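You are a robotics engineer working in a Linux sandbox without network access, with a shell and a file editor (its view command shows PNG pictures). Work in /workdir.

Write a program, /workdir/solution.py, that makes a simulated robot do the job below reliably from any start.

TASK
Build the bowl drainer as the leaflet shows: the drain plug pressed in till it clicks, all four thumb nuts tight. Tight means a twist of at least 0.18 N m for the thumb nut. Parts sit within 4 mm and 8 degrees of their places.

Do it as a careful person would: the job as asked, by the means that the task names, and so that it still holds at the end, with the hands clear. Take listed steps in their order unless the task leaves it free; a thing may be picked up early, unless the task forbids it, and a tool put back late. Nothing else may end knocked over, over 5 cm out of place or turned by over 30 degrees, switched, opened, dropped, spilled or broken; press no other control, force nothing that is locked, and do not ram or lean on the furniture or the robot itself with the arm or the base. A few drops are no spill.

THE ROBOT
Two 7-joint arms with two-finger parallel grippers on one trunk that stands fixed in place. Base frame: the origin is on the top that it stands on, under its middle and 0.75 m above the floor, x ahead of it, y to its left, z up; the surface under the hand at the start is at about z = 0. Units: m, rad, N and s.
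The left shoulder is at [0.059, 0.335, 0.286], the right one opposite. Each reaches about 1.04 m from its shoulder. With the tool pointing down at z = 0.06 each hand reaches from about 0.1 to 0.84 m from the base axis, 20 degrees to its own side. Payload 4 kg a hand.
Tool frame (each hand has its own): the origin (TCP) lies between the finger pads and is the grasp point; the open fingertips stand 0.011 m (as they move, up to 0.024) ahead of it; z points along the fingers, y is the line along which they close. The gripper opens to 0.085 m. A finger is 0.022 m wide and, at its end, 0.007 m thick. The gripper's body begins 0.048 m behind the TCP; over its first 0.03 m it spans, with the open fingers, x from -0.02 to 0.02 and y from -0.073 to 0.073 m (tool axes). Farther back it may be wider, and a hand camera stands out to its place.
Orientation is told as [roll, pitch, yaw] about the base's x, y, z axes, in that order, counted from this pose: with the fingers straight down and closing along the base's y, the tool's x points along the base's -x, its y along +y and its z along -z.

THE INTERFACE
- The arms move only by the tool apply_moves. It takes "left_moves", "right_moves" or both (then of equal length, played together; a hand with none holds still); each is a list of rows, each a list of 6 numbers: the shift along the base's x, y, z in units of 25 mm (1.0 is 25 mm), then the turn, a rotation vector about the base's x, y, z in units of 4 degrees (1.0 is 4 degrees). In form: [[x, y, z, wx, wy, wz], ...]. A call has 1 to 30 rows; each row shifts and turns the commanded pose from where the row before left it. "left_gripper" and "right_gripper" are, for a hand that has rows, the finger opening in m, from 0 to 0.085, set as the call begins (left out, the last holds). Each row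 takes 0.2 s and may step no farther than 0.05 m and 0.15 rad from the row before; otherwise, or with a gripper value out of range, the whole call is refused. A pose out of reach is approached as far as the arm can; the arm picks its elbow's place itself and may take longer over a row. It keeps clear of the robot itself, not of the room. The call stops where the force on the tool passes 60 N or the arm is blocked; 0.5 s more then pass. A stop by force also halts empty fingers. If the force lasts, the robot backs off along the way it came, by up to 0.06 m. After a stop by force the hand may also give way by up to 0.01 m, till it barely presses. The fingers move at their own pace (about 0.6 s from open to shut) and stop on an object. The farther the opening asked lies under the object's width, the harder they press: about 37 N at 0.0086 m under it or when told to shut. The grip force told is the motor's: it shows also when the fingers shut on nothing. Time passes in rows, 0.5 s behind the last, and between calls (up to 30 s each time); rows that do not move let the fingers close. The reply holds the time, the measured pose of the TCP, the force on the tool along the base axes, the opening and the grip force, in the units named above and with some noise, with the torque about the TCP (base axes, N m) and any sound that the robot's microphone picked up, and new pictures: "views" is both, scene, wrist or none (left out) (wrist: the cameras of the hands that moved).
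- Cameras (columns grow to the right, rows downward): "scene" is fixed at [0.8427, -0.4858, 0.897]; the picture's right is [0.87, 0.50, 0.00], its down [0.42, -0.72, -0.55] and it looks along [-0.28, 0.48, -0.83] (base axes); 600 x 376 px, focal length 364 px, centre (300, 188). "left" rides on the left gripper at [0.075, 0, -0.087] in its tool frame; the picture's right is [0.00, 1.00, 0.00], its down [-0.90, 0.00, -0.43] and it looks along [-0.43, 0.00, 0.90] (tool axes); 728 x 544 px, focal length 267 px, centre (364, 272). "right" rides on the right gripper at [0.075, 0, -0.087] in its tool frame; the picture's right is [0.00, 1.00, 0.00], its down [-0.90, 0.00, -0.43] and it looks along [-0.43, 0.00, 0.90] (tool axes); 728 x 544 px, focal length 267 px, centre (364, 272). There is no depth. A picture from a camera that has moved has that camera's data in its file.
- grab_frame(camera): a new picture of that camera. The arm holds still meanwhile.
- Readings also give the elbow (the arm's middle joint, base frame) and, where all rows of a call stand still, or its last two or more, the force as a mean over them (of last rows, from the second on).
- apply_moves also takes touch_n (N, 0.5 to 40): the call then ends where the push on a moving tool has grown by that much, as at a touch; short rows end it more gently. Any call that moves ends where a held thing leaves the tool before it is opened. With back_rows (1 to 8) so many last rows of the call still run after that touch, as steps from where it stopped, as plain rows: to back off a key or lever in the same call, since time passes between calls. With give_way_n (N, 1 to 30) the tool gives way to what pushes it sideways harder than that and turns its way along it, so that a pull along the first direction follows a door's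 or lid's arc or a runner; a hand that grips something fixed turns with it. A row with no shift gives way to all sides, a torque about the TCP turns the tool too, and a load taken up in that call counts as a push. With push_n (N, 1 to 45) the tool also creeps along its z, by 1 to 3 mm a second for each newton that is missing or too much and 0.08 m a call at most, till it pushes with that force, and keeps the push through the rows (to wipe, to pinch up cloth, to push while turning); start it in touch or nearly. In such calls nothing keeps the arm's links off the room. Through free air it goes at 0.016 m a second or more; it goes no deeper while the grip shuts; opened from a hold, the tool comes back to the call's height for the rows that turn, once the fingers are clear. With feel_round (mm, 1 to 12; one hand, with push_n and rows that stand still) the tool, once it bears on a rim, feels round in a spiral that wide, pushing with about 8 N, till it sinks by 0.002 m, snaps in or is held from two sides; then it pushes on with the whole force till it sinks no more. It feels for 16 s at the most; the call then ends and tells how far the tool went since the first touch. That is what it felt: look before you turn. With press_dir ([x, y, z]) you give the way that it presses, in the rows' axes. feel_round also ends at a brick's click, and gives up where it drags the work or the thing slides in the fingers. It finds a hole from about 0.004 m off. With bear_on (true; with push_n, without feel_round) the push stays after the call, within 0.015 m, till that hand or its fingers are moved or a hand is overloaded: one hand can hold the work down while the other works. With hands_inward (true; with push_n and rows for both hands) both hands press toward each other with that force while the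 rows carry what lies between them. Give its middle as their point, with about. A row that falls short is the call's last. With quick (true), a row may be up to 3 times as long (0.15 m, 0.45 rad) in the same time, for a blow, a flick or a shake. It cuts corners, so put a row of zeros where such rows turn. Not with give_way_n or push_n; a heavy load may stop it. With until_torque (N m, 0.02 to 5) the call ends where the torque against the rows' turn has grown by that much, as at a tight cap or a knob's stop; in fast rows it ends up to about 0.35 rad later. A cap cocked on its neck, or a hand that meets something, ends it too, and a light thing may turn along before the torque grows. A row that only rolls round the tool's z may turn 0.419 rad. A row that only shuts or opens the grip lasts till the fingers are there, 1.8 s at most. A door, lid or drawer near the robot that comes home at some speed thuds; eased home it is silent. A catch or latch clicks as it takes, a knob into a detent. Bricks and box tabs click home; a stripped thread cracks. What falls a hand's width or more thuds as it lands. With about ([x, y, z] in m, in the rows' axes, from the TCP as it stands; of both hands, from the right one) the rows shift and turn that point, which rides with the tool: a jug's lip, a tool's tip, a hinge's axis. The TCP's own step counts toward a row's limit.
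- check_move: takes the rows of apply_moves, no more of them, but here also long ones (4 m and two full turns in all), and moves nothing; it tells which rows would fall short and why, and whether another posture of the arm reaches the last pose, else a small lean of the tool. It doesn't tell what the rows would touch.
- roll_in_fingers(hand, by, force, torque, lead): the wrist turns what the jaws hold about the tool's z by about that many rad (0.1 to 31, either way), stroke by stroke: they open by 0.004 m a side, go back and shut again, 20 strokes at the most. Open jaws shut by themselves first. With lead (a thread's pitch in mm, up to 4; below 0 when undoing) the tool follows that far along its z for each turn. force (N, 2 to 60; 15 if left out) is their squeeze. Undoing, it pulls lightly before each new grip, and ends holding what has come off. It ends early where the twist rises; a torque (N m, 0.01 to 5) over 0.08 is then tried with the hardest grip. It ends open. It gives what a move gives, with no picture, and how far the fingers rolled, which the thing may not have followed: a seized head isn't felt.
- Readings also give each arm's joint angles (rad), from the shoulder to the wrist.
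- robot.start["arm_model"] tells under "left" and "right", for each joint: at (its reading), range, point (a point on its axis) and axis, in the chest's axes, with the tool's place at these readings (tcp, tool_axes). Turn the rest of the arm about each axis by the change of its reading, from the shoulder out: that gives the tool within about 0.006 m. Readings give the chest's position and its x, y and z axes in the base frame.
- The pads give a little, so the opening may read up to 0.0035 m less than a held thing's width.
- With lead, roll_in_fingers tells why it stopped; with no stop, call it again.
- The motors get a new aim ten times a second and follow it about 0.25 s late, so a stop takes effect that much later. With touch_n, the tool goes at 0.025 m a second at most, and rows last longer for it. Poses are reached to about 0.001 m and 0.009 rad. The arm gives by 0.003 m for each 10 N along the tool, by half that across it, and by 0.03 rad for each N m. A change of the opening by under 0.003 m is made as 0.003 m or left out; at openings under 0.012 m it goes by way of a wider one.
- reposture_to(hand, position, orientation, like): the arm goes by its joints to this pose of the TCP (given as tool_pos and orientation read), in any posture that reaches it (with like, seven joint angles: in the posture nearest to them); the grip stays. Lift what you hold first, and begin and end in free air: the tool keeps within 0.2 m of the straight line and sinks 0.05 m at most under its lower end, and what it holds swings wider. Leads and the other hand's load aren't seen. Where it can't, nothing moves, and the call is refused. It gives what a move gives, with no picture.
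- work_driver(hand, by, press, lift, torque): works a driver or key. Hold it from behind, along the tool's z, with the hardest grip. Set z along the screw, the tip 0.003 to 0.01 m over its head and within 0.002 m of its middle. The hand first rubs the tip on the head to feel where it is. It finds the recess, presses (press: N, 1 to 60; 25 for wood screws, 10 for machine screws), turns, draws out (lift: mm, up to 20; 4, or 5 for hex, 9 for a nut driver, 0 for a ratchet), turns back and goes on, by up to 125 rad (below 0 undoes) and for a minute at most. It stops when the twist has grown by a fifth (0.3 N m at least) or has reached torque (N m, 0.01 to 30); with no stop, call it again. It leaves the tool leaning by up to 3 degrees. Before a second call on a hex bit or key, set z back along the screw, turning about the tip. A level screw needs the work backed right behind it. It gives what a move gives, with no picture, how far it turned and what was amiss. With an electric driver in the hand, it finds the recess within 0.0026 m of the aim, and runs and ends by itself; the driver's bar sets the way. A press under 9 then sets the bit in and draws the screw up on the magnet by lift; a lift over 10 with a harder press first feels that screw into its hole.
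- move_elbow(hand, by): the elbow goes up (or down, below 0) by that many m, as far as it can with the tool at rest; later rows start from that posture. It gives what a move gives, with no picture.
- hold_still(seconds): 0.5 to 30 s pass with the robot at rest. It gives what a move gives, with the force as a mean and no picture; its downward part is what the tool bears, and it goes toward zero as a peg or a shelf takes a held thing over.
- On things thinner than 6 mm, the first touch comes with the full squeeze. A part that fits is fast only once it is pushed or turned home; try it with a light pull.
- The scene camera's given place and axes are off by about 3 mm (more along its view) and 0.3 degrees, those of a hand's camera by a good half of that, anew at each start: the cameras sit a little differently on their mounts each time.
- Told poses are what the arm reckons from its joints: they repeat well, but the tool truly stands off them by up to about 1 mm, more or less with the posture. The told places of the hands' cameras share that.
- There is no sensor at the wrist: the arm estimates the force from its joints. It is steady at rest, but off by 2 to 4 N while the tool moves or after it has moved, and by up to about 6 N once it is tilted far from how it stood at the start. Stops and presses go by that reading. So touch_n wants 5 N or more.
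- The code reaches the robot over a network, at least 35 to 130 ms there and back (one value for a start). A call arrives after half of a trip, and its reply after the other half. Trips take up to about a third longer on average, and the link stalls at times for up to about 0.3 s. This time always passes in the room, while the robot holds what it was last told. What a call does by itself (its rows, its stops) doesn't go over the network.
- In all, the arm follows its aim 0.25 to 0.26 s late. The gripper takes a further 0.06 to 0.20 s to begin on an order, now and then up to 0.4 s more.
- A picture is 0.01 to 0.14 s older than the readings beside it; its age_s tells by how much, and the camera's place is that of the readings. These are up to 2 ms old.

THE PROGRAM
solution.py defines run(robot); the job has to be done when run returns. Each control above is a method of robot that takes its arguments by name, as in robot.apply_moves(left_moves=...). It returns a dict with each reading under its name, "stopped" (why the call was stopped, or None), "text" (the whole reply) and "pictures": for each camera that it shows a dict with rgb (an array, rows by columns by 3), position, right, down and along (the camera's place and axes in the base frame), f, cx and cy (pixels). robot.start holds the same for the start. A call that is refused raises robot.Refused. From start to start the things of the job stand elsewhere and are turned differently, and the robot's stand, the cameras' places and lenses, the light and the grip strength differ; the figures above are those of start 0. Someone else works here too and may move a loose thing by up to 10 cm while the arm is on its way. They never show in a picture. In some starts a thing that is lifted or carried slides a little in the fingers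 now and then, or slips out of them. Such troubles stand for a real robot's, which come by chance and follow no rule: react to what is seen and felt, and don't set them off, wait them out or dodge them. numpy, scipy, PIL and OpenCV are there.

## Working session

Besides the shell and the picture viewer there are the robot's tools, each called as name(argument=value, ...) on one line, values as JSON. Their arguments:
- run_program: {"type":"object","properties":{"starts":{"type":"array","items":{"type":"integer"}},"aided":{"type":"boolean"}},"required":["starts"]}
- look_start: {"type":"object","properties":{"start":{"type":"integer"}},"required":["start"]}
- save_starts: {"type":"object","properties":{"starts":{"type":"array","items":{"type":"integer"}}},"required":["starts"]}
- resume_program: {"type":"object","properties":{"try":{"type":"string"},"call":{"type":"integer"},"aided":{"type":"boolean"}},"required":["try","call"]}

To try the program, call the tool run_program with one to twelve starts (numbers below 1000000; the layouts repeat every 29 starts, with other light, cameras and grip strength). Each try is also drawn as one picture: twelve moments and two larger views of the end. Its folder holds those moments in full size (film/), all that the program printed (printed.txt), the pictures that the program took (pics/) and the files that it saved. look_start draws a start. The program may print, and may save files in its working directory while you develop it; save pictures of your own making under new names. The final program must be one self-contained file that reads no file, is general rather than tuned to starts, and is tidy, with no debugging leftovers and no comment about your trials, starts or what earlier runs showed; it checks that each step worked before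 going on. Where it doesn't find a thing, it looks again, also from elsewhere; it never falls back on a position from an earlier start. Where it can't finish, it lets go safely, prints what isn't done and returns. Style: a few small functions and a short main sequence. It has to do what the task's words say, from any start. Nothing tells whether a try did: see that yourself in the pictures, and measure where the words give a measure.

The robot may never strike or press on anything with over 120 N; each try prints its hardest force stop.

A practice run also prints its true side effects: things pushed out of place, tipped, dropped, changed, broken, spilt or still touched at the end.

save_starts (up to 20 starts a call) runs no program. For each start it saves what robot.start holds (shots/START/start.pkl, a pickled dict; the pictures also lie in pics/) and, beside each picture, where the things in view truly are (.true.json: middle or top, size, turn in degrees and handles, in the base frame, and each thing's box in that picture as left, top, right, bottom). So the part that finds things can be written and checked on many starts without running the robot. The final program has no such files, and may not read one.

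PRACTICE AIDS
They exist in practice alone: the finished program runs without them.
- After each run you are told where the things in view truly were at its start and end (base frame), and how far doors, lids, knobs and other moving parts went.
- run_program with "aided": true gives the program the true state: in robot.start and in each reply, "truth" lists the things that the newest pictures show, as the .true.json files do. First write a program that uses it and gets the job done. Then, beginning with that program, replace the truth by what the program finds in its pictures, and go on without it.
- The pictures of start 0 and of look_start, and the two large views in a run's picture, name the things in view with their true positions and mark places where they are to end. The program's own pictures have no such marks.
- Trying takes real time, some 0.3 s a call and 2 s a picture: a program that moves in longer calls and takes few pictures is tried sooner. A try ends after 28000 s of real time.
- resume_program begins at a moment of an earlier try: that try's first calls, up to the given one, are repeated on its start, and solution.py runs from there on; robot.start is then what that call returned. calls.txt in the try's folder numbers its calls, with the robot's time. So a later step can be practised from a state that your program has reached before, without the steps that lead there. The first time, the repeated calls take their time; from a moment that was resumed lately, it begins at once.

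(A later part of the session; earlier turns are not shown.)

```bash
cd /workdir; cat src/d_view.py src/e_find.py
```

```text
# ---------------------------------------------------------------- seeing

CAMERA = pose((0.0751, 0, -0.0873), np.array([[0, -0.90251, -0.43067], [1, 0, 0], [0, -0.43067, 0.90251]]))


def told_place(picture):
    axes = np.column_stack([picture["right"], picture["down"], picture["along"]])
    return pose(picture["position"], Rotation.from_matrix(axes).as_matrix())


def tealness(colours):
    return np.clip((colours[..., 1] - colours[..., 0]) / (colours[..., 1] + 8) * 4 - 0.8, 0, 1)


class View:
    """One picture, with the camera's place and the parts of it that the own hand leaves free."""

    def __init__(self, picture, frame, tool=None, gap=None):
        self.frame, self.back, self.tool = frame, inverse(frame), tool
        self.focal, self.centre = picture["f"], np.array([picture["cx"], picture["cy"]]) - 0.5
        self.image = cv2.GaussianBlur(np.asarray(picture["rgb"], np.float32), (0, 0), 0.6)
        self.size = np.array(self.image.shape[1::-1])
        self.free = np.zeros(self.image.shape[:2], np.uint8)
        self.free[2:-2, 2:-2] = 1
        if tool is not None:
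            self.free = self.without([(gripper(round(gap / MM)), tool)], 2)

    def project(self, points):
        local = carry(self.back, points)
        depth = np.maximum(local[..., 2], 0.005)
        return local[..., :2] / depth[..., None] * self.focal + self.centre, depth

    def without(self, bodies, margin):
        """The free part of the picture, less what these placed shapes cover."""
        free = self.free.copy()
        for shape, place in bodies:
            for _, corners, _ in shape.solids:
                outline = cv2.convexHull(self.project(carry(place, corners))[0].round().astype(np.int32))
                cv2.fillConvexPoly(free, outline, 0)
                cv2.polylines(free, [outline], True, 0, 2 * margin)
        return free

    def shows(self, shape, place):
        """The share of a shape that lies in the free part of the picture."""
        return self.pick(self.free, self.project(carry(place, shape.points[::7]))[0]).mean()

    def pick(self, table, pixels):
        """The table's entries at these pixels; those outside the picture get its border's."""
        spots = np.clip(pixels + 0.5, 0, self.size - 1).astype(np.int32)
        return table[spots[..., 1], spots[..., 0]]

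    def sample(self, pixels):
        return cv2.remap(self.image, pixels.astype(np.float32), None, cv2.INTER_LINEAR, borderMode=cv2.BORDER_REPLICATE)

    def edges(self, shape, place, others=(), most=400):
        """The edge points of a shape that this picture would show."""
        eye = self.frame[:3, 3]
        own_eye = carry(inverse(place), eye)
        rays = unit(own_eye - shape.points)
        left, right = (shape.left * rays).sum(1), (shape.right * rays).sum(1)
        rim = left * right < 0
        shown = np.flatnonzero(rim | shape.sharp & (np.minimum(left, right) > 0.12))
        pixels, _ = self.project(carry(place, shape.points[shown]))
        shown = shown[self.pick(self.free, pixels) > 0]
        shown = shown[np.unique(np.linspace(0, len(shown) - 1, min(len(shown), int(1.5 * most))).astype(int))]
        shown = shown[~shape.hides(shape.points[shown], own_eye)]
        for other, where in in_the_way(others, carry(place, shape.middle), shape.radius, eye):
            back = inverse(where)
            shown = shown[~other.hides(carry(back @ place, shape.points[shown]), carry(back, eye))]
        return Edges(self, shape, place, shown, rim[shown])


def in_the_way(bodies, middle, radius, eye):
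    """Those placed shapes that may stand between a ball and the eye."""
    for shape, place in bodies:
        offset, ray = carry(place, shape.middle) - middle, eye - middle
        if np.linalg.norm(offset - np.clip(offset @ ray / (ray @ ray), 0, 1) * ray) < radius + shape.radius:
            yield shape, place


class Edges:
    """Edge points in one picture, with the way out of the shape across each."""

    def __init__(self, view, shape, place, shown, rim):
        points, along, colour = shape.points[shown], shape.along[shown], shape.colour[shown]
        outward = np.where((colour == HOLE)[:, None], np.cross(along, shape.left[shown]),
                           shape.left[shown] + shape.right[shown])
        self.view, self.colour, self.rim = view, colour, rim
        self.points = carry(place, points)
        self.pixels, self.depth = view.project(self.points)
        step = view.project(carry(place, points + along * MM))[0] - self.pixels
        out = view.project(carry(place, points + outward * 0.1 * MM))[0] - self.pixels
        self.tangent = unit(step)
        self.normal = self.tangent[:, ::-1] * [1, -1]
        self.normal *= np.where((self.normal * out).sum(1, keepdims=True) < 0, -1, 1)
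        self.weight = np.clip(np.linalg.norm(step, axis=1) * self.depth / (view.focal * MM), 0, 1)
        self.weight *= np.where(rim | (colour == HOLE), 1.0, 0.5) * shape.worth[shown]

    def slopes(self, about):
        """How far each point moves across its edge (px) with a shift, and a turn about a point."""
        frame = self.view.frame
        lean = (self.normal * (self.pixels - self.view.centre)).sum(1, keepdims=True)
        shift = (self.view.focal * self.normal @ frame[:3, :2].T - lean * frame[:3, 2]) / self.depth[:, None]
        return np.hstack([shift, np.cross(self.points - about, shift)])

    def contrast(self, reach):
        """The picture's contrast across each edge, at whole pixels from -reach to reach."""
        line = self.pixels[:, None] + np.arange(-reach - 1, reach + 2)[:, None] * self.normal[:, None]
        colours = sum(self.view.sample(line + side * self.tangent[:, None]) for side in (-1.2, 0, 1.2)) / 3
        fall = colours[:, :-2] - colours[:, 2:]
        strength = np.sqrt((fall ** 2).mean(2))
        wrong = np.where((self.colour == HOLE)[:, None], fall.sum(2) > 0,
                         (self.rim & (self.colour == TEAL))[:, None] & (fall[..., 1] - fall[..., 0] < 0.5))
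        level = 2.0 + 0.035 * colours[:, 1:-1].mean(2)
        return np.where(wrong, 0.15, 1) * strength / level * self.view.pick(self.view.free, line[:, 1:-1])

    def painted(self):
        """Whether the picture has the shape's colour just inside each point of its outline."""
        inner, outer = self.view.sample(self.pixels[:, None] + np.array([[-2.0], [2.5]]) * self.normal[:, None]).swapaxes(0, 1)
        ratio, teal = (inner.mean(1) + 4) / (outer.mean(1) + 4), tealness(inner) > 0.2
        return ~self.rim | np.select([self.colour == TEAL, self.colour == LIGHT, self.colour == DARK],
                                     [teal, (ratio > 0.5) & ~teal, (ratio < 1.2) & ~teal], True)

    def match(self, reach):
        """The offset (px) of the picture's edge that best goes with each point, and the trust in it."""
        span = int(np.ceil(2 * reach)) + 1
        contrast = self.contrast(span)
        before, here, after = contrast[:, :-2], contrast[:, 1:-1], contrast[:, 2:]
        offsets = np.arange(1 - span, span) + 0.5 * (after - before) / np.maximum(2 * here - before - after, 1e-6)
        trust = np.where((here >= before) & (here > after), here ** 2 / (here ** 2 + 1.5 ** 2), 0)
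        trust *= np.exp(-0.5 * (offsets / reach) ** 2)
        best = np.arange(len(trust)), trust.argmax(1)
        return np.where(trust[best] > 0, offsets[best], 0), trust[best]


def nudged(place, change, about):
    return shifted(turned(place, change[3:], about), change[:3])


def spread(shift, turn, frame=None):
    """A matrix whose columns are the likely errors of a pose: mm and degrees, in a frame's axes."""
    sizes = np.diag(np.r_[np.broadcast_to(shift, 3) * MM, np.radians(np.broadcast_to(turn, 3))])
    return sizes if frame is None else np.kron(np.eye(2), frame[:3, :3]) @ sizes


def best_change(sets, about, errors, rng):
    """Searches the changes of a pose, in units of its likely errors, for the best lie on the pictures' edges."""
    slopes = np.vstack([edges.slopes(about) for edges in sets]) @ errors
    weight = np.concatenate([edges.weight for edges in sets]).astype(np.float32)
    reach = int(np.clip(3 * np.median(np.linalg.norm(slopes, axis=1)), 4, 40))
    contrast = np.vstack([edges.contrast(reach) for edges in sets])
    worth = (contrast ** 2 / (contrast ** 2 + 2.5 ** 2)).astype(np.float32)
    worth = np.pad(worth, ((0, 0), (1, 1)), constant_values=worth.mean())
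    rows = np.arange(len(worth)) * worth.shape[1]
    tries = rng.normal(size=(1200, 6))
    for size in (0.4, 0.2, 0.1, 0.05, 0):
        table = cv2.GaussianBlur(worth, (0, 1), max(0.3, size * reach / 6), borderType=cv2.BORDER_REPLICATE).ravel()
        spots = np.clip((tries @ slopes.T).astype(np.float32) + (reach + 1.5), 0, 2 * reach + 2).astype(np.int32)
        score = table[spots + rows] @ weight / weight.sum() - 0.002 * (tries ** 2).sum(1)
        best = tries[np.argsort(-score)[:20]]
        tries = np.vstack([best, np.repeat(best, 20, 0) + size * rng.normal(size=(400, 6))])
    return best[0]


def fit(shape, guess, views, errors, others=(), search=True, about=None):
    """The pose near a guess in which a shape's edges lie on those of the pictures, and how well they do."""
    place, total, rng, quality = guess, np.zeros(6), np.random.default_rng(0), 0.0
    about = carry(guess, shape.middle) if about is None else about
    for reach in [0, 0][:2 * search] + [2.0, 1.5, 1.2, 1.0]:
        most = (500 if reach else 250) // len(views) + 30
        sets = [edges for edges in (view.edges(shape, place, others, most) for view in views) if len(edges.rim)]
        if sum(len(edges.rim) for edges in sets) < 12:
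            return place, 0.0
        if reach:
            slopes = np.vstack([edges.slopes(about) for edges in sets]) @ errors
            weight = np.concatenate([edges.weight for edges in sets])
            offsets, trust = np.hstack([edges.match(reach) for edges in sets])
            quality = trust * np.concatenate([edges.painted() for edges in sets]) @ weight / weight.sum()
            weighted = slopes.T * trust * weight * min(1.0, 100 / weight.sum()) * 2
            total += np.linalg.solve(weighted @ slopes + np.eye(6), weighted @ offsets - total)
        else:
            size = 0.35 if total.any() else 1.0
            total += size * best_change(sets, about, errors * size, rng)
        place = nudged(guess, errors @ total, about)
    return place, quality


# ---------------------------------------------------------------- finding things

class Evidence:
    """What several pictures show at each height over a patch of the table, laid out as maps."""

    def __init__(self, views, known, frame, size, cell=2 * MM):
        self.views = [(view, view.without(known, 1)) for view in views]
        self.frame, self.cell, self.levels = frame, cell, {}
        self.counts = np.round(np.array(size) / cell).astype(int)
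        self.corner = -np.array(size) / 2

    def level(self, height):
        """Maps at a height (mm): edges facing eight ways, then teal, bright and dark."""
        if height not in self.levels:
            maps, weights = np.zeros((11, *self.counts[::-1]), np.float32), 0.15
            grid = np.array([[self.cell, 0, self.corner[0]], [0, self.cell, self.corner[1]], [0, 0, height * MM], [0, 0, 1]])
            for view, unknown in self.views:
                lens = np.array([[view.focal, 0, view.centre[0]], [0, view.focal, view.centre[1]], [0, 0, 1]])
                warp = lens @ (view.back @ self.frame)[:3] @ grid
                depth = warp[2] @ np.stack(np.broadcast_arrays(*np.ogrid[:self.counts[1], :self.counts[0]][::-1], 1), 1)
                image, free = (cv2.warpPerspective(source, warp, tuple(self.counts), flags=cv2.WARP_INVERSE_MAP | cv2.INTER_LINEAR)
                               for source in (view.image, unknown))
                weight = (free * (depth > 0.03) / (0.5 + (depth / 0.4) ** 2)).astype(np.float32)
                maps += weight * self.features(image)
                weights = weights + weight
            self.levels[height] = (maps / weights * 255).astype(np.uint8)
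        return self.levels[height]

    @staticmethod
    def features(image):
        grey = image @ np.float32([0.45, 0.35, 0.2])
        dx, dy = (cv2.Sobel(grey, cv2.CV_32F, *way) / (4 * (2 + 0.035 * grey)) for way in ((1, 0), (0, 1)))
        power = dx * dx + dy * dy + 1e-6
        strength = 1 / (power + 2.0 ** 2) / power ** 2
        maps = []
        for way in np.arange(8) * np.pi / 8:
            across = (np.float32(np.cos(way)) * dx + np.float32(np.sin(way)) * dy) ** 2
            maps.append(across * across * across * strength)
        ratio = (grey + 3) / (cv2.blur(grey, (25, 25)) + 3)
        return np.array(maps + [tealness(image), np.clip(ratio * 2 - 1.2, 0, 1), np.clip(2.2 - ratio * 2.2, 0, 1)])

    def candidates(self, shape, rest, turn, count, allowed=None):
        """The likeliest poses of a shape that lies as in rest, turned about the vertical by up to turn."""
        points, ways, tops, colours = template(shape, rest)
        step = min(np.radians(15), 2.2 * self.cell / np.linalg.norm(points[:, :2], axis=1).max())
        margin = int(np.abs(points[:, :2]).max() * 1.5 / self.cell) + 2
        heights = (np.round(np.r_[points[:, 2], tops[:, 2]] / (4 * MM)) * 4 + 2).astype(int)
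        padded = {h: np.pad(self.level(h), ((0, 0), (margin, margin), (margin, margin))) for h in set(heights)}
        best, best_yaw = np.zeros(self.counts[::-1], np.uint16), np.zeros(self.counts[::-1], np.float32)
        for yaw in np.linspace(0, turn, int(np.ceil(turn / step)), endpoint=False):
            cells = np.round(carry(flat(yaw=yaw), np.vstack([points, tops]))[:, :2] / self.cell).astype(int) + margin
            layers = np.r_[np.round((ways + yaw) / (np.pi / 8)).astype(int) % 8, 8 + colours]
            score = np.zeros_like(best)
            for (x, y), height, layer in zip(cells, heights, layers):
                score += padded[height][layer, y:y + best.shape[0], x:x + best.shape[1]]
            best_yaw[score > best] = yaw
            best = np.maximum(best, score)
        if allowed:
            rows, columns = np.indices(best.shape)
            best *= allowed(carry(self.frame, np.dstack([self.corner + np.dstack([columns, rows]) * self.cell, 0 * rows])))
        rows, columns = np.nonzero(best == cv2.dilate(best, np.ones((9, 9), np.uint8)))
        order = np.argsort(-best[rows, columns].astype(int))[:count]
        return [(best[y, x] / 255 / len(heights),
                 self.frame @ flat(*(self.corner + np.array([x, y]) * self.cell), 0, best_yaw[y, x]) @ rest)
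                for y, x in zip(rows[order], columns[order])]


def template(shape, rest, count=48):
    """A shape from above: edge points with the ways they face, and points on its top with their colours."""
    eye = carry(inverse(rest), UP * 10)
    left, right = (shape.left @ rest[2, :3]), (shape.right @ rest[2, :3])
    along = shape.along @ rest[:3, :3].T
    good = (np.maximum(left, right) > 0.1) & ((np.minimum(left, right) < 0.1) | shape.sharp) & (np.abs(along[:, 2]) < 0.8)
    good &= ~shape.hides(shape.points, eye) & (shape.colour != STEEL)
    shares = np.cumsum(shape.worth * good)
    chosen = np.searchsorted(shares, (np.arange(count) + 0.5) / count * shares[-1])
    points = carry(rest, shape.points[chosen])
    inside = shape.points[chosen] - 2.5 * MM * np.where((left < right)[chosen, None], shape.left[chosen], shape.right[chosen])
    painted = np.flatnonzero((shape.colour[chosen] == shape.solids[0][2]) & (shape.clearance(inside) < 0.5 * MM))[::2]
    tops = carry(rest, inside[painted])
    colours = np.full(len(tops), {TEAL: 0, LIGHT: 1, DARK: 2}[shape.solids[0][2]])
    return points, np.arctan2(along[chosen, 1], along[chosen, 0]) + np.pi / 2, tops, colours
```

```bash
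cd /workdir; cat src/f_kinds.py src/g_arm.py
```

```text
# ---------------------------------------------------------------- the kinds of parts

X, Y = np.eye(3)[:2]
MAT = 6 * MM
Hold = collections.namedtuple("Hold", "tool width opening cost")


def holds(centre, closing, width, opening, leans, depths, cost=0.0):
    """Tool poses on an upright part (mm): leaning about the closing line, the tips so far past a point."""
    for lean, depth, side in itertools.product(sorted({*leans, *(-np.array(leans))}), depths, (1, -1)):
        ahead = rot(closing * np.radians(lean)) @ -UP
        origin = np.array(centre) * MM + ahead * (depth * MM - finger_tip(width * MM))
        tool = pose(origin, np.column_stack([np.cross(side * closing, ahead), side * closing, ahead]))
        foot_hidden = max(0.0, 0.3 - angle((tool @ CAMERA)[:3, 3], UP)) * 10
        yield Hold(tool, width * MM, opening * MM, cost + foot_hidden + abs(abs(lean) - leans[0]) / 20 + (depths[0] - depth) / 4)


class Kind:
    """A kind of part: its shape, how often that repeats round its axis, how it can lie and how it can be held."""

    def __init__(self, name, shape, repeats, leans, entry=0, fitting=(), righting=()):
        self.name, self.shape, self.repeats, self.entry = name, shape, repeats, entry * MM
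        self.twins = [flat(yaw=2 * np.pi * k / repeats) for k in range(repeats)]
        self.holds = self.distinct(itertools.chain(*fitting))
        self.all_holds = self.holds + self.distinct(itertools.chain(*righting))
        self.rests = []
        for lean in leans:
            turn = pose(rotation=rot(Y * np.radians(lean)))
            x, y, _ = carry(turn, shape.middle)
            self.rests.append(shifted(turn, (-x, -y, MAT - carry(turn, shape.corners)[:, 2].min())))

    def distinct(self, ways):
        kept = []
        for hold in ways:
            if all(np.abs(self.twins @ hold.tool - other.tool).max((1, 2)).min() > 1e-6 for other in kept):
                kept.append(hold)
        return kept


FLATS, PLATE = rot(UP * np.pi / 8) @ Y, unit(Y - X)
TRAY = Kind("drip tray", tray(), 1, [0])
HOOP = Kind("wire hoop", hoop(), 2, [0, 94], 9,
            [holds((0, 0, 7.5), X, 13.8, 30, (0, 10, 20), (5, 3, 1)), holds((0, 0, 7.5), X, 13.8, 24, (0, 10), (5, 3), 1)],
            [holds((0, 0, 8), Y, 71.8, 85, (45, 30, 60), (7, 4, 1, -2))])
PLUG = Kind("drain plug", plug(), 8, [0, 92, 180], 8,
            [holds((0, 0, 13), Y, 29, 45, (0, 15, 30, 45, 60), (5, 3, 1))],
            [holds((0, 0, 13), Y, 29, 45, (135,), (5, 3, 1))])
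HOLDER = Kind("spoon holder", holder(), 4, [0, 90, 180], 12,
              [holds((0, 0, 58), Y, 51.6, 70, (0, 15, 30, 45, 60), (10,))],
              [holds((0, 0, 35), Y, 51.6, 70, (45, 135), (10,))])
DIVIDER = Kind("cross divider", divider(), 4, [0, 90], 67,
               [holds((12, 12, 75), PLATE, 3, 16, (0, 15), (5, 3))],
               [holds((13.5, 13.5, 55), PLATE, 3, 16, (45, 30, 60), (7, 4))])
LEG = Kind("rack leg", leg(), 4, [90], 24,
           [holds((0, 0, height), Y, 12.7, 30, (45, 35, 55), (-1, -3), cost) for height, cost in ((85, 0), (100, 0.5))])
SHELF = Kind("wire shelf", shelf(), 2, [0], 34,
             [holds((x, y, 7), X, 47, 62, (0, 10, 20), (5, 3.5, 2), (x + abs(y)) / 15) for x in (0, 22) for y in (0, -20, 20)])
RAIL = Kind("side rail", rail(), 2, [0, 90], 23,
            [holds((0, y, 6.5), X, 14.5, 30, (0, 15, 30), (4, 2, 0), y / 15) for y in (0, 25)])
NUT = Kind("thumb nut", nut(), 8, [0, 40, 90, 180], 10,
           [holds((0, 0, 10), FLATS, 24.6, 40, (0,), (4.5, 3, 1.5))],
           [holds((0, 0, 10), FLATS, 24.6, 40, (25, 45, 65, 135), (4, 1.5, -1))])
KIT = {TRAY: 1, SHELF: 1, HOLDER: 1, HOOP: 3, LEG: 4, RAIL: 2, NUT: 4, DIVIDER: 1, PLUG: 1}


def seats(spots, height):
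    return [flat(x * MM, y * MM, height * MM) for x, y in spots]


LEAFLET_STEPS = [(HOOP, seats(RIBS, 6)), (PLUG, seats([DRAIN], 13.5)), (HOLDER, seats([POCKET], 6)),
                 (DIVIDER, seats([POCKET], 9)), (LEG, seats(SOCKETS, 6)), (SHELF, seats([(-35, 0)], 126)),
                 (RAIL, seats([(70, 0), (-140, 0)], 137.3)), (NUT, seats(SOCKETS, 150.2))]


# ---------------------------------------------------------------- the arms

WRIST, MARKS = wrist(), finger_marks()
DOWN = np.diag([-1.0, 1.0, -1.0])
OPEN = 0.085


class Trouble(Exception):
    """A step did not go as planned; the part has to be looked at again."""


def between(first, second, step, rolls=0):
    """Tool poses from the first (left out) to the second, with so many whole rolls on the way."""
    swing = unit(np.cross(first[:3, 2], second[:3, 2])) * angle(first[:3, 2], second[:3, 2])
    roll = heading((rot(swing) @ first[:3, :3]).T @ second[:3, :3]) + 2 * np.pi * rolls
    turn = np.hypot(np.linalg.norm(swing), roll)
    count = int(np.ceil(max(apart(first, second) / step, turn / min(0.14, 8 * step), 0.1)))
    return [pose(first[:3, 3] + share * (second - first)[:3, 3], rot(swing * share) @ first[:3, :3] @ rot(UP * roll * share))
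            for share in np.arange(1, count + 1) / count]


class Arm:
    """One arm with its gripper and camera; load is the part that it carries, held that part's pose in the hand."""

    def __init__(self, robot, side):
        self.robot, self.side, self.load, self.held, self.shunned = robot, side, None, None, []
        model, start = robot.start["arm_model"][side], robot.start
        points, axes, tool_axes = (np.array(model[key]) for key in ("point", "axis", "tool_axes"))
        self.shoulder = points[1] + start["chest position"]
        self.upper, self.fore = (np.linalg.norm(points[k + 2] - points[k]) for k in (1, 3))
        self.hand = np.linalg.norm(points[5] - model["tcp"])
        hinge = tool_axes @ np.cross(points[5] - points[3], tool_axes[2])
        self.spin = -np.sign(axes[6] @ tool_axes[2])
        self.roll_zero = model["at"][6] - self.spin * np.arctan2(hinge[1], hinge[0])
        self.easy = list(model["at"])
        self.parking = pose(self.shoulder * [1, 1, 0] + [0.25, 0.22 * np.sign(self.shoulder[1]), 0.36], DOWN)
        self.mount = self.calibrate(start["pictures"][side])
        self.note(start)

    @staticmethod
    def calibrate(picture):
        """The camera's true place on the hand, from where the open fingers stand in its picture."""
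        marks, quality = fit(MARKS, np.eye(4), [View(picture, CAMERA)], spread(2.5, 0.15), about=CAMERA[:3, 3])
        return inverse(marks) @ CAMERA if quality > 0.6 else CAMERA

    def note(self, reply):
        """Takes this arm's readings, and its picture if there is one, from a reply."""
        self.reply, self.gap = reply, reply[self.side + "_finger_gap"]
        self.joints, self.force = reply[self.side + "_joint angles"], np.array(reply[self.side + "_force"])
        turn = Rotation.from_euler("xyz", reply[self.side + "_orientation"]).as_matrix() @ DOWN
        picture = reply.get("pictures", {}).get(self.side)
        self.tool = pose(reply[self.side + "_tool_pos"], told_place(picture)[:3, :3] @ CAMERA[:3, :3].T if picture else turn)
        self.view = picture and View(picture, self.tool @ self.mount, self.tool, self.gap)
        return reply

    def bodies(self, tool):
        """The shapes that ride along with the tool."""
        if self.load:
            return [(gripper(round(self.gap / MM)), tool), (WRIST, tool), (self.load.shape, tool @ self.held)]
        return [(gripper(85), shifted(tool, tool[:3, 2] * 0.013)), (WRIST, tool)]

    def posture(self, tool):
        """With the elbow up: the wrist's distance from the shoulder, its bend, and the last joint's angle."""
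        reach = tool[:3, 3] - self.hand * tool[:3, 2] - self.shoulder
        distance = np.sqrt(reach @ reach)
        way = reach / distance
        along = min(1.0, max(-1.0, (self.fore ** 2 - self.upper ** 2 + distance ** 2) / (2 * distance * self.fore)))
        x, y, z = (way * along - (UP - way * way[2]) * np.sqrt((1 - along ** 2) / (1.0001 - way[2] ** 2))) @ tool[:3, :3]
        roll = self.roll_zero + self.spin * np.arctan2(-x, y)
        return distance, np.arctan2(np.hypot(x, y), z), (roll + np.pi) % (2 * np.pi) - np.pi

    def strain(self, tool):
        """How awkward a pose is for this arm; infinite where it is out of reach."""
        distance, bend, roll = self.posture(tool)
        if not (0.26 < distance < 0.715 and 0.2 < bend < 1.92 and abs(roll) < 2.9 and tool[2, 2] < -0.4):
            return np.inf
        return (max(0, distance - 0.66) / 0.03 + max(0, 0.33 - distance) / 0.04 + max(0, bend - 1.7) / 0.1
                + max(0, 0.55 - bend) / 0.1 + max(0, abs(roll) - 2.6) / 0.2 + abs(roll) / 20
                + sum(4 for other in self.shunned if apart(tool, other) < 0.02 and twist(tool, other) < 0.15))

    def within_reach(self, tool):
        reach = tool[:3, 3] - self.hand * tool[:3, 2] - self.shoulder
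        over = np.linalg.norm(reach[:2]) - np.sqrt(max(0.718 ** 2 - reach[2] ** 2, 0.01))
        return shifted(tool, -max(over, 0) * unit(reach * [1, 1, 0]))

    def sweep(self, first, second):
        """The poses from one to another, rolling the way round that the last joint allows."""
        rolls = [self.posture(tool)[2] for tool in [self.tool, first] + between(first, second, 0.04)]
        whole = self.spin * np.round(np.unwrap([self.joints[6]] + rolls)[-1] / (2 * np.pi))
        return [self.within_reach(tool) for tool in [first] + between(first, second, 0.04, whole)]

    def follow(self, path, gap=None, look=False, rest=0, **options):
        """Moves through the poses and then stands for some rows; tells why it stopped early, if it did."""
        rows = [np.r_[(b - a)[:3, 3] / 0.025, np.degrees(rotvec(b[:3, :3] @ a[:3, :3].T)) / 4].tolist()
                for a, b in zip([self.tool] + path, path)] + [[0.0] * 6] * (rest + look)
        if gap is not None:
            options[self.side + "_gripper"] = float(np.clip(gap, 0, OPEN))
        for first in range(0, len(rows), 30):
            if look and first + 30 >= len(rows):
                options["views"] = "wrist"
            if self.note(self.robot.apply_moves(**{self.side + "_moves": rows[first:first + 30]}, **options))["stopped"]:
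                return self.reply["stopped"]
        return None

    def go(self, *goals, step=0.015, **options):
        """Moves in straight lines through the goals."""
        return self.follow([tool for a, b in zip((self.tool,) + goals, goals) for tool in between(a, b, step)], **options)

    def press(self, force, rows, **options):
        """Pushes straight down with a force."""
        return self.follow([], rest=rows, push_n=force, press_dir=[0, 0, -1], **options)

    def repose(self, goal):
        """Goes to a pose by the joints, with the elbow up."""
        like = self.easy[:6] + [float(self.posture(goal)[2])]
        turn = Rotation.from_matrix(goal[:3, :3] @ DOWN).as_euler("xyz").tolist()
        self.note(self.robot.reposture_to(hand=self.side, position=goal[:3, 3].tolist(), orientation=turn, like=like))

    def at(self, goal, distance=5 * MM, turn=0.05):
        return apart(self.tool, goal) < distance and twist(self.tool, goal) < turn

    def heard(self, sound):
        return sound in self.reply["text"].lower()
```

```bash
cd /workdir; cat src/h_world.py src/i_plan.py
```

```text
# ---------------------------------------------------------------- the bench and what lies on it

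MAT_SHAPE = mat()
LEAFLET = Shape().solid([(x, y, z) for x in (-280, 340) for y, z in ((175, 0), (325, 285), (430, 285), (430, 0))], DARK).done(10)


class Thing:
    """A part of the kit: where it is (None if that is not known) and, once fitted, where it sits on the tray."""

    def __init__(self, kind):
        self.kind, self.shape, self.place, self.seat, self.lost_at = kind, kind.shape, None, None, None

    @property
    def middle(self):
        return carry(self.place, self.shape.middle)

    def lose(self, near):
        self.place, self.lost_at = None, near * [1, 1, 0]


def distance(shape, place, other, where):
    """About how far two placed shapes are apart, if they are near each other."""
    least = 0.05
    for solid, body, frame in ((shape, other, inverse(place) @ where), (other, shape, inverse(where) @ place)):
        points = carry(frame, body.hull_points)
        points = points[((points > solid.low - 0.02) & (points < solid.high + 0.02)).all(1)]
        if len(points):
            least = min(least, solid.clearance(points).min())
    return least


def levelled(place, rest, kind):
    """The pose nearest to this one in which a part lies as in rest."""
    now = max((place[:3, :3] @ (rest @ twin)[2, :3] for twin in kind.twins), key=lambda up: up[2])
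    return turned(place, unit(np.cross(now, UP)) * angle(now, UP), carry(place, kind.shape.middle))


class Bench:
    """The mat, the leaflet behind it and the parts of the kit, as far as they have been seen."""

    def __init__(self):
        self.mat, self.things = None, [Thing(kind) for kind, count in KIT.items() for _ in range(count)]
        self.tray = self.things[0]

    def bodies(self, *but):
        return [(thing.shape, thing.place) for thing in self.things if thing.place is not None and thing not in but]

    def obstacles(self, *but):
        return self.bodies(*but) + ([] if self.mat is None else [(LEAFLET, self.mat)])

    def missing(self, kind):
        return [thing for thing in self.things if thing.kind is kind and thing.place is None]

    def move_tray(self, place):
        self.tray.place = place
        for thing in self.things:
            if thing.seat is not None:
                thing.place = place @ thing.seat

    def floor(self, points):
        """The height of the mat or the table under these points."""
        return MAT * (np.abs(carry(inverse(self.mat), points)[..., :2]) < MAT_SHAPE.high[:2]).all(-1)

    def on_table(self, points):
        """Whether a part could lie at these points: on the table, before or beside the leaflet."""
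        x, y, _ = np.moveaxis(carry(inverse(self.mat), points), -1, 0)
        return (y > -0.215) & ((y < 0.19) | (np.abs(x - 0.03) > 0.3))

    def grounded(self, shape, place, others=()):
        """The pose, raised or lowered till the shape touches what is under it."""
        points = carry(place, shape.hull_points)
        under = self.floor(points)
        for other, where in others:
            under = np.maximum(under, other.top_under(points, where))
        return shifted(place, UP * (under - points[:, 2]).max())

    def settled(self, shape, place, others=()):
        """The pose into which the shape would tip from this one."""
        def height(trial):
            return carry(trial, shape.middle)[2]
        place, step = self.grounded(shape, place, others), np.radians(6)
        for _ in range(12):
            best = min((self.grounded(shape, turned(place, rot(UP * k * np.pi / 2) @ self.mat[:3, 0] * step,
                                                    carry(place, shape.middle)), others) for k in range(4)), key=height)
            place, step = (best, step) if height(best) < height(place) - 0.02 * MM else (place, step / 3)
            if step < 0.01:
                break
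        return place

    def clearance(self, bodies, but=()):
        """The least distance of these placed shapes from the leaflet and the parts."""
        least = 0.05
        for (shape, place), (other, where) in itertools.product(bodies, self.obstacles(*but)):
            if np.linalg.norm(carry(place, shape.middle) - carry(where, other.middle)) < shape.radius + other.radius + 0.01:
                least = min(least, distance(shape, place, other, where))
        return least

    def headroom(self, bodies):
        """The least height of these placed shapes over the mat or the table."""
        points = np.vstack([carry(place, shape.corners) for shape, place in bodies])
        edge = np.max([self.floor(points + side * self.mat[:3, k] * 2 * MM) for k in (0, 1) for side in (-1, 1)], 0)
        return (points[:, 2] - edge).min()

    def roofed(self, bodies, but):
        """Whether something stands over these placed shapes, so that they cannot come straight down."""
        points = np.vstack([carry(place, shape.hull_points) for shape, place in bodies])
        return any((shape.top_under(points, place, 4 * MM) > points[:, 2] + 0.01).any()
                   for shape, place in self.bodies(*but) if place[2, 3] > 0.05)

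    def crowding(self, hold, place, but):
        """How little room the hand has at a hold on a part in this place; infinite where it has none."""
        tool = place @ hold.tool
        ahead = tool[:3, 2] * (finger_tip(hold.width) - finger_tip(hold.opening))
        hand = [(gripper(round(hold.opening / MM)), shifted(tool, ahead)), (WRIST, tool)]
        below = self.headroom(hand) / MM
        beside = self.clearance(hand, but) / MM if below > 0.3 and not self.roofed(hand, but) else -np.inf
        return max(0, 2 - below) + max(0, 4 - beside) ** 2 / 5 if beside > -3 else np.inf

    def clear_height(self, arm, tools):
        """The height at which the hand and its load pass over everything at these poses."""
        margin = 18 * MM
        points = np.vstack([carry(place, shape.hull_points[::2]) for tool in tools for shape, place in arm.bodies(at_height(tool, 0))])
        height = MAT + margin - points[:, 2].min()
        for shape, place in self.obstacles():
            corners = carry(place, shape.corners)
            low, high = corners.min(0) - 1.5 * margin, corners.max(0) + 1.5 * margin
            near = points[((points[:, :2] > low[:2]) & (points[:, :2] < high[:2])).all(1) & (points[:, 2] + height < high[2])]
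            if len(near):
                height = max(height, (np.minimum(shape.top_under(near, place, margin), high[2]) - near[:, 2]).max())
        return height

    def free_spots(self, shape):
        """Places on the mat that have room round them, the roomiest near its middle first."""
        grid = carry(self.mat, [(x, y, 0) for x in np.arange(-0.36, 0.37, 0.02) for y in np.arange(-0.12, 0.13, 0.02)])
        room = np.min([other.clearance(carry(inverse(where), grid + UP * 0.012)) for other, where in self.obstacles()], 0)
        worth = np.minimum(room - shape.radius, 0.05) - 0.08 * np.linalg.norm(grid - self.mat[:3, 3], axis=1)
        spots = []
        for k in np.argsort(-worth):
            if room[k] > min(shape.radius, 0.03) and all(np.linalg.norm(grid[k] - spot) > 0.05 for spot in spots):
                spots.append(grid[k])
        return spots

    def find_mat(self, views):
        """Finds the mat; its y axis points to the leaflet, on the robot's side."""
        guesses = Evidence(views, [], flat(0.55), (0.9, 1.2), 4 * MM).candidates(MAT_SHAPE, np.eye(4), np.pi, 3)
        place, quality = max((fit(MAT_SHAPE, guess, views, spread((8, 8, 0), (0, 0, 1))) for _, guess in guesses), key=lambda f: f[1])
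        if quality > 0.4:
            self.mat = place @ flat(yaw=np.pi * (place[:3, 1] @ place[:3, 3] > 0))

    def measure(self, thing, guess, views, doubt=4):
        """The best fit of a loose part near a guess: lying level, or tipped over an edge."""
        shape, others, middle = thing.shape, self.bodies(thing), carry(guess, thing.shape.middle)
        shares = {view: view.shows(shape, guess) for view in views}
        views = sorted((view for view in views if shares[view] > 0.35),
                       key=lambda view: np.linalg.norm(view.frame[:3, 3] - middle) / view.focal / shares[view])[:3]
        if not views:
            return guess, 0.0
        props = [body for body in self.bodies(thing) if body[0] is TRAY.shape and distance(shape, guess, *body) < 0.01]
        turn = min(np.degrees(doubt * MM / shape.radius), 12)
        rest = min(thing.kind.rests, key=lambda rest: abs(rest[2, 2] - guess[2, 2]))
        level = self.grounded(shape, levelled(guess, rest, thing.kind), props)
        fits = [fit(shape, level, views, spread((doubt, doubt, 0.4), (0.3, 0.3, turn)), others)]
        if thing.kind is not TRAY and (fits[0][1] < 0.6 or self.uneven(shape, fits[0][0])):
            tried = [level]
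            for start in [guess] + [self.settled(shape, shifted(fits[0][0], side * 6 * MM * self.mat[:3, k]), props)
                                    for k in (0, 1) for side in (-1, 1)]:
                if all(twist(start, other) > 0.07 or abs(start[2, 3] - other[2, 3]) > 3 * MM for other in tried):
                    tried.append(start)
                    place, quality = fit(shape, start, views, spread((doubt, doubt, 1.5), turn), others)
                    floating = apart(place, self.grounded(shape, place, props))
                    fits.append((place, quality - 0.03 - 10 * max(0, floating - 2 * MM)))
        return max(fits, key=lambda f: f[1])

    def uneven(self, shape, place):
        """Whether the ground under the shape has a step in it."""
        points = carry(place, shape.corners)
        return np.ptp(self.floor(points)) > 0 or points[:, 2].min() > MAT + 2 * MM

    def find(self, kind, views, frame, size, rests):
        """Looks in a patch of the bench for the parts of this kind whose place is not known."""
        missing = self.missing(kind)
        if not missing:
            return
        evidence = Evidence(views, self.bodies(), frame, size)
        guesses = sorted(((score, guess, rest is not kind.rests[0]) for rest in rests for score, guess in evidence.candidates(
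            kind.shape, rest, 2 * np.pi / (kind.repeats if abs(rest[2, 2]) > 0.999 else 1), len(missing) + 4, self.on_table)),
            key=lambda guess: -guess[0])[:2 * len(missing) + 2 * len(rests)]
        fits = [(place, quality - 0.04 * odd) for score, guess, odd in guesses if score > 0.55 * guesses[0][0]
                for place, quality in [self.measure(missing[0], guess, views)]]
        log("find", kind.name, [(round(float(s), 2), round(float(q), 2), (carry(p, kind.shape.middle) / MM).round().astype(int).tolist(), round(np.degrees(angle(p[:3, 2], UP)))) for (s, _, _), (p, q) in zip(guesses, fits)])
        for place, quality in sorted(fits, key=lambda f: -f[1]):
            if missing and quality > 0.5 and self.clearance([(kind.shape, place)]) > -2 * MM:
                missing.pop().place = place


# ---------------------------------------------------------------- planning

Move = collections.namedtuple("Move", "arm hold thing start goal seat")


def cheapest(options, appraise):
    """The best outcome of options that are listed with a least cost; appraising them is slow."""
    best = np.inf, None
    for option in sorted(options, key=lambda option: option[0]):
        if option[0] < best[0]:
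            best = min(best, appraise(*option), key=lambda outcome: outcome[0])
    return best


def plan(bench, arms, starts, goals, ways):
    """The cost of the easiest move from one of the starts (part, pose) to one of the goals (seat, pose), and that move."""
    things = [thing for thing, _ in starts]
    kind = things[0].kind

    def stances(arm, hold, places):
        options = [(max(arm.strain(tool), arm.strain(shifted(tool, UP * (kind.entry + 0.03)))), label, place @ twin)
                   for label, place in places for twin in kind.twins for tool in [place @ twin @ hold.tool] if tool[2, 2] < -0.4]
        return [option for option in options if option[0] < np.inf]

    def appraise(_, arm, hold, takes, puts):
        release = hold._replace(opening=min(hold.opening, hold.width + 10 * MM))
        take_cost, take = cheapest(takes, lambda cost, thing, place: (cost + bench.crowding(hold, place, [thing]), (thing, place)))
        if take is None:
            return np.inf, None
        put_cost, put = cheapest(puts, lambda cost, seat, place: (cost + bench.crowding(release, place, take[:1]), (place, seat)))
        return hold.cost + 0.3 * arm.at(arm.parking) + take_cost + put_cost, put and Move(arm, hold, *take, *put)

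    options = []
    for arm, hold in itertools.product(arms, ways):
        takes = stances(arm, hold, starts)
        puts = takes and stances(arm, hold, goals)
        if puts:
            options.append((hold.cost + sum(min(stance[0] for stance in side) for side in (takes, puts)), arm, hold, takes, puts))
    return cheapest(options, appraise)


def next_move(bench, arms, kind, free_seats):
    """A move that fits a loose part of this kind or, failing that, lays one where and how it is better taken."""
    starts = [(thing, thing.place) for thing in bench.things if thing.kind is kind and thing.place is not None and thing.seat is None]
    goals = [(seat, bench.tray.place @ seat) for seat in free_seats]
    best = plan(bench, arms, starts, goals, kind.holds)
    upturned = all(place[2, 2] < -0.5 for _, place in starts)
    rest = kind.rests[-2 if upturned and len(kind.rests) > 2 else 0]
    for spot in bench.free_spots(kind.shape)[:8]:
        if best[0] < 6:
            break
        places = [flat(*spot[:2], 0, heading(bench.mat) + yaw) @ rest for yaw in np.arange(8) * np.pi / 4]
        places = [(None, place) for place in places if bench.clearance([(kind.shape, place)]) > 8 * MM]
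        cost, move = plan(bench, arms, starts, places, kind.all_holds)
        if cost + 3 < best[0]:
            onward = 0 if upturned else plan(bench, arms, [(move.thing, move.goal)], goals, kind.holds)[0]
            best = min(best, (cost + onward + 3, move), key=lambda outcome: outcome[0])
    if best[1] is None:
        raise Trouble(f"no way to take the {kind.name} to its place")
    log("plan", kind.name, round(best[0], 2), best[1].arm.side, "relay" * (best[1].seat is None))
    return best[1]
```

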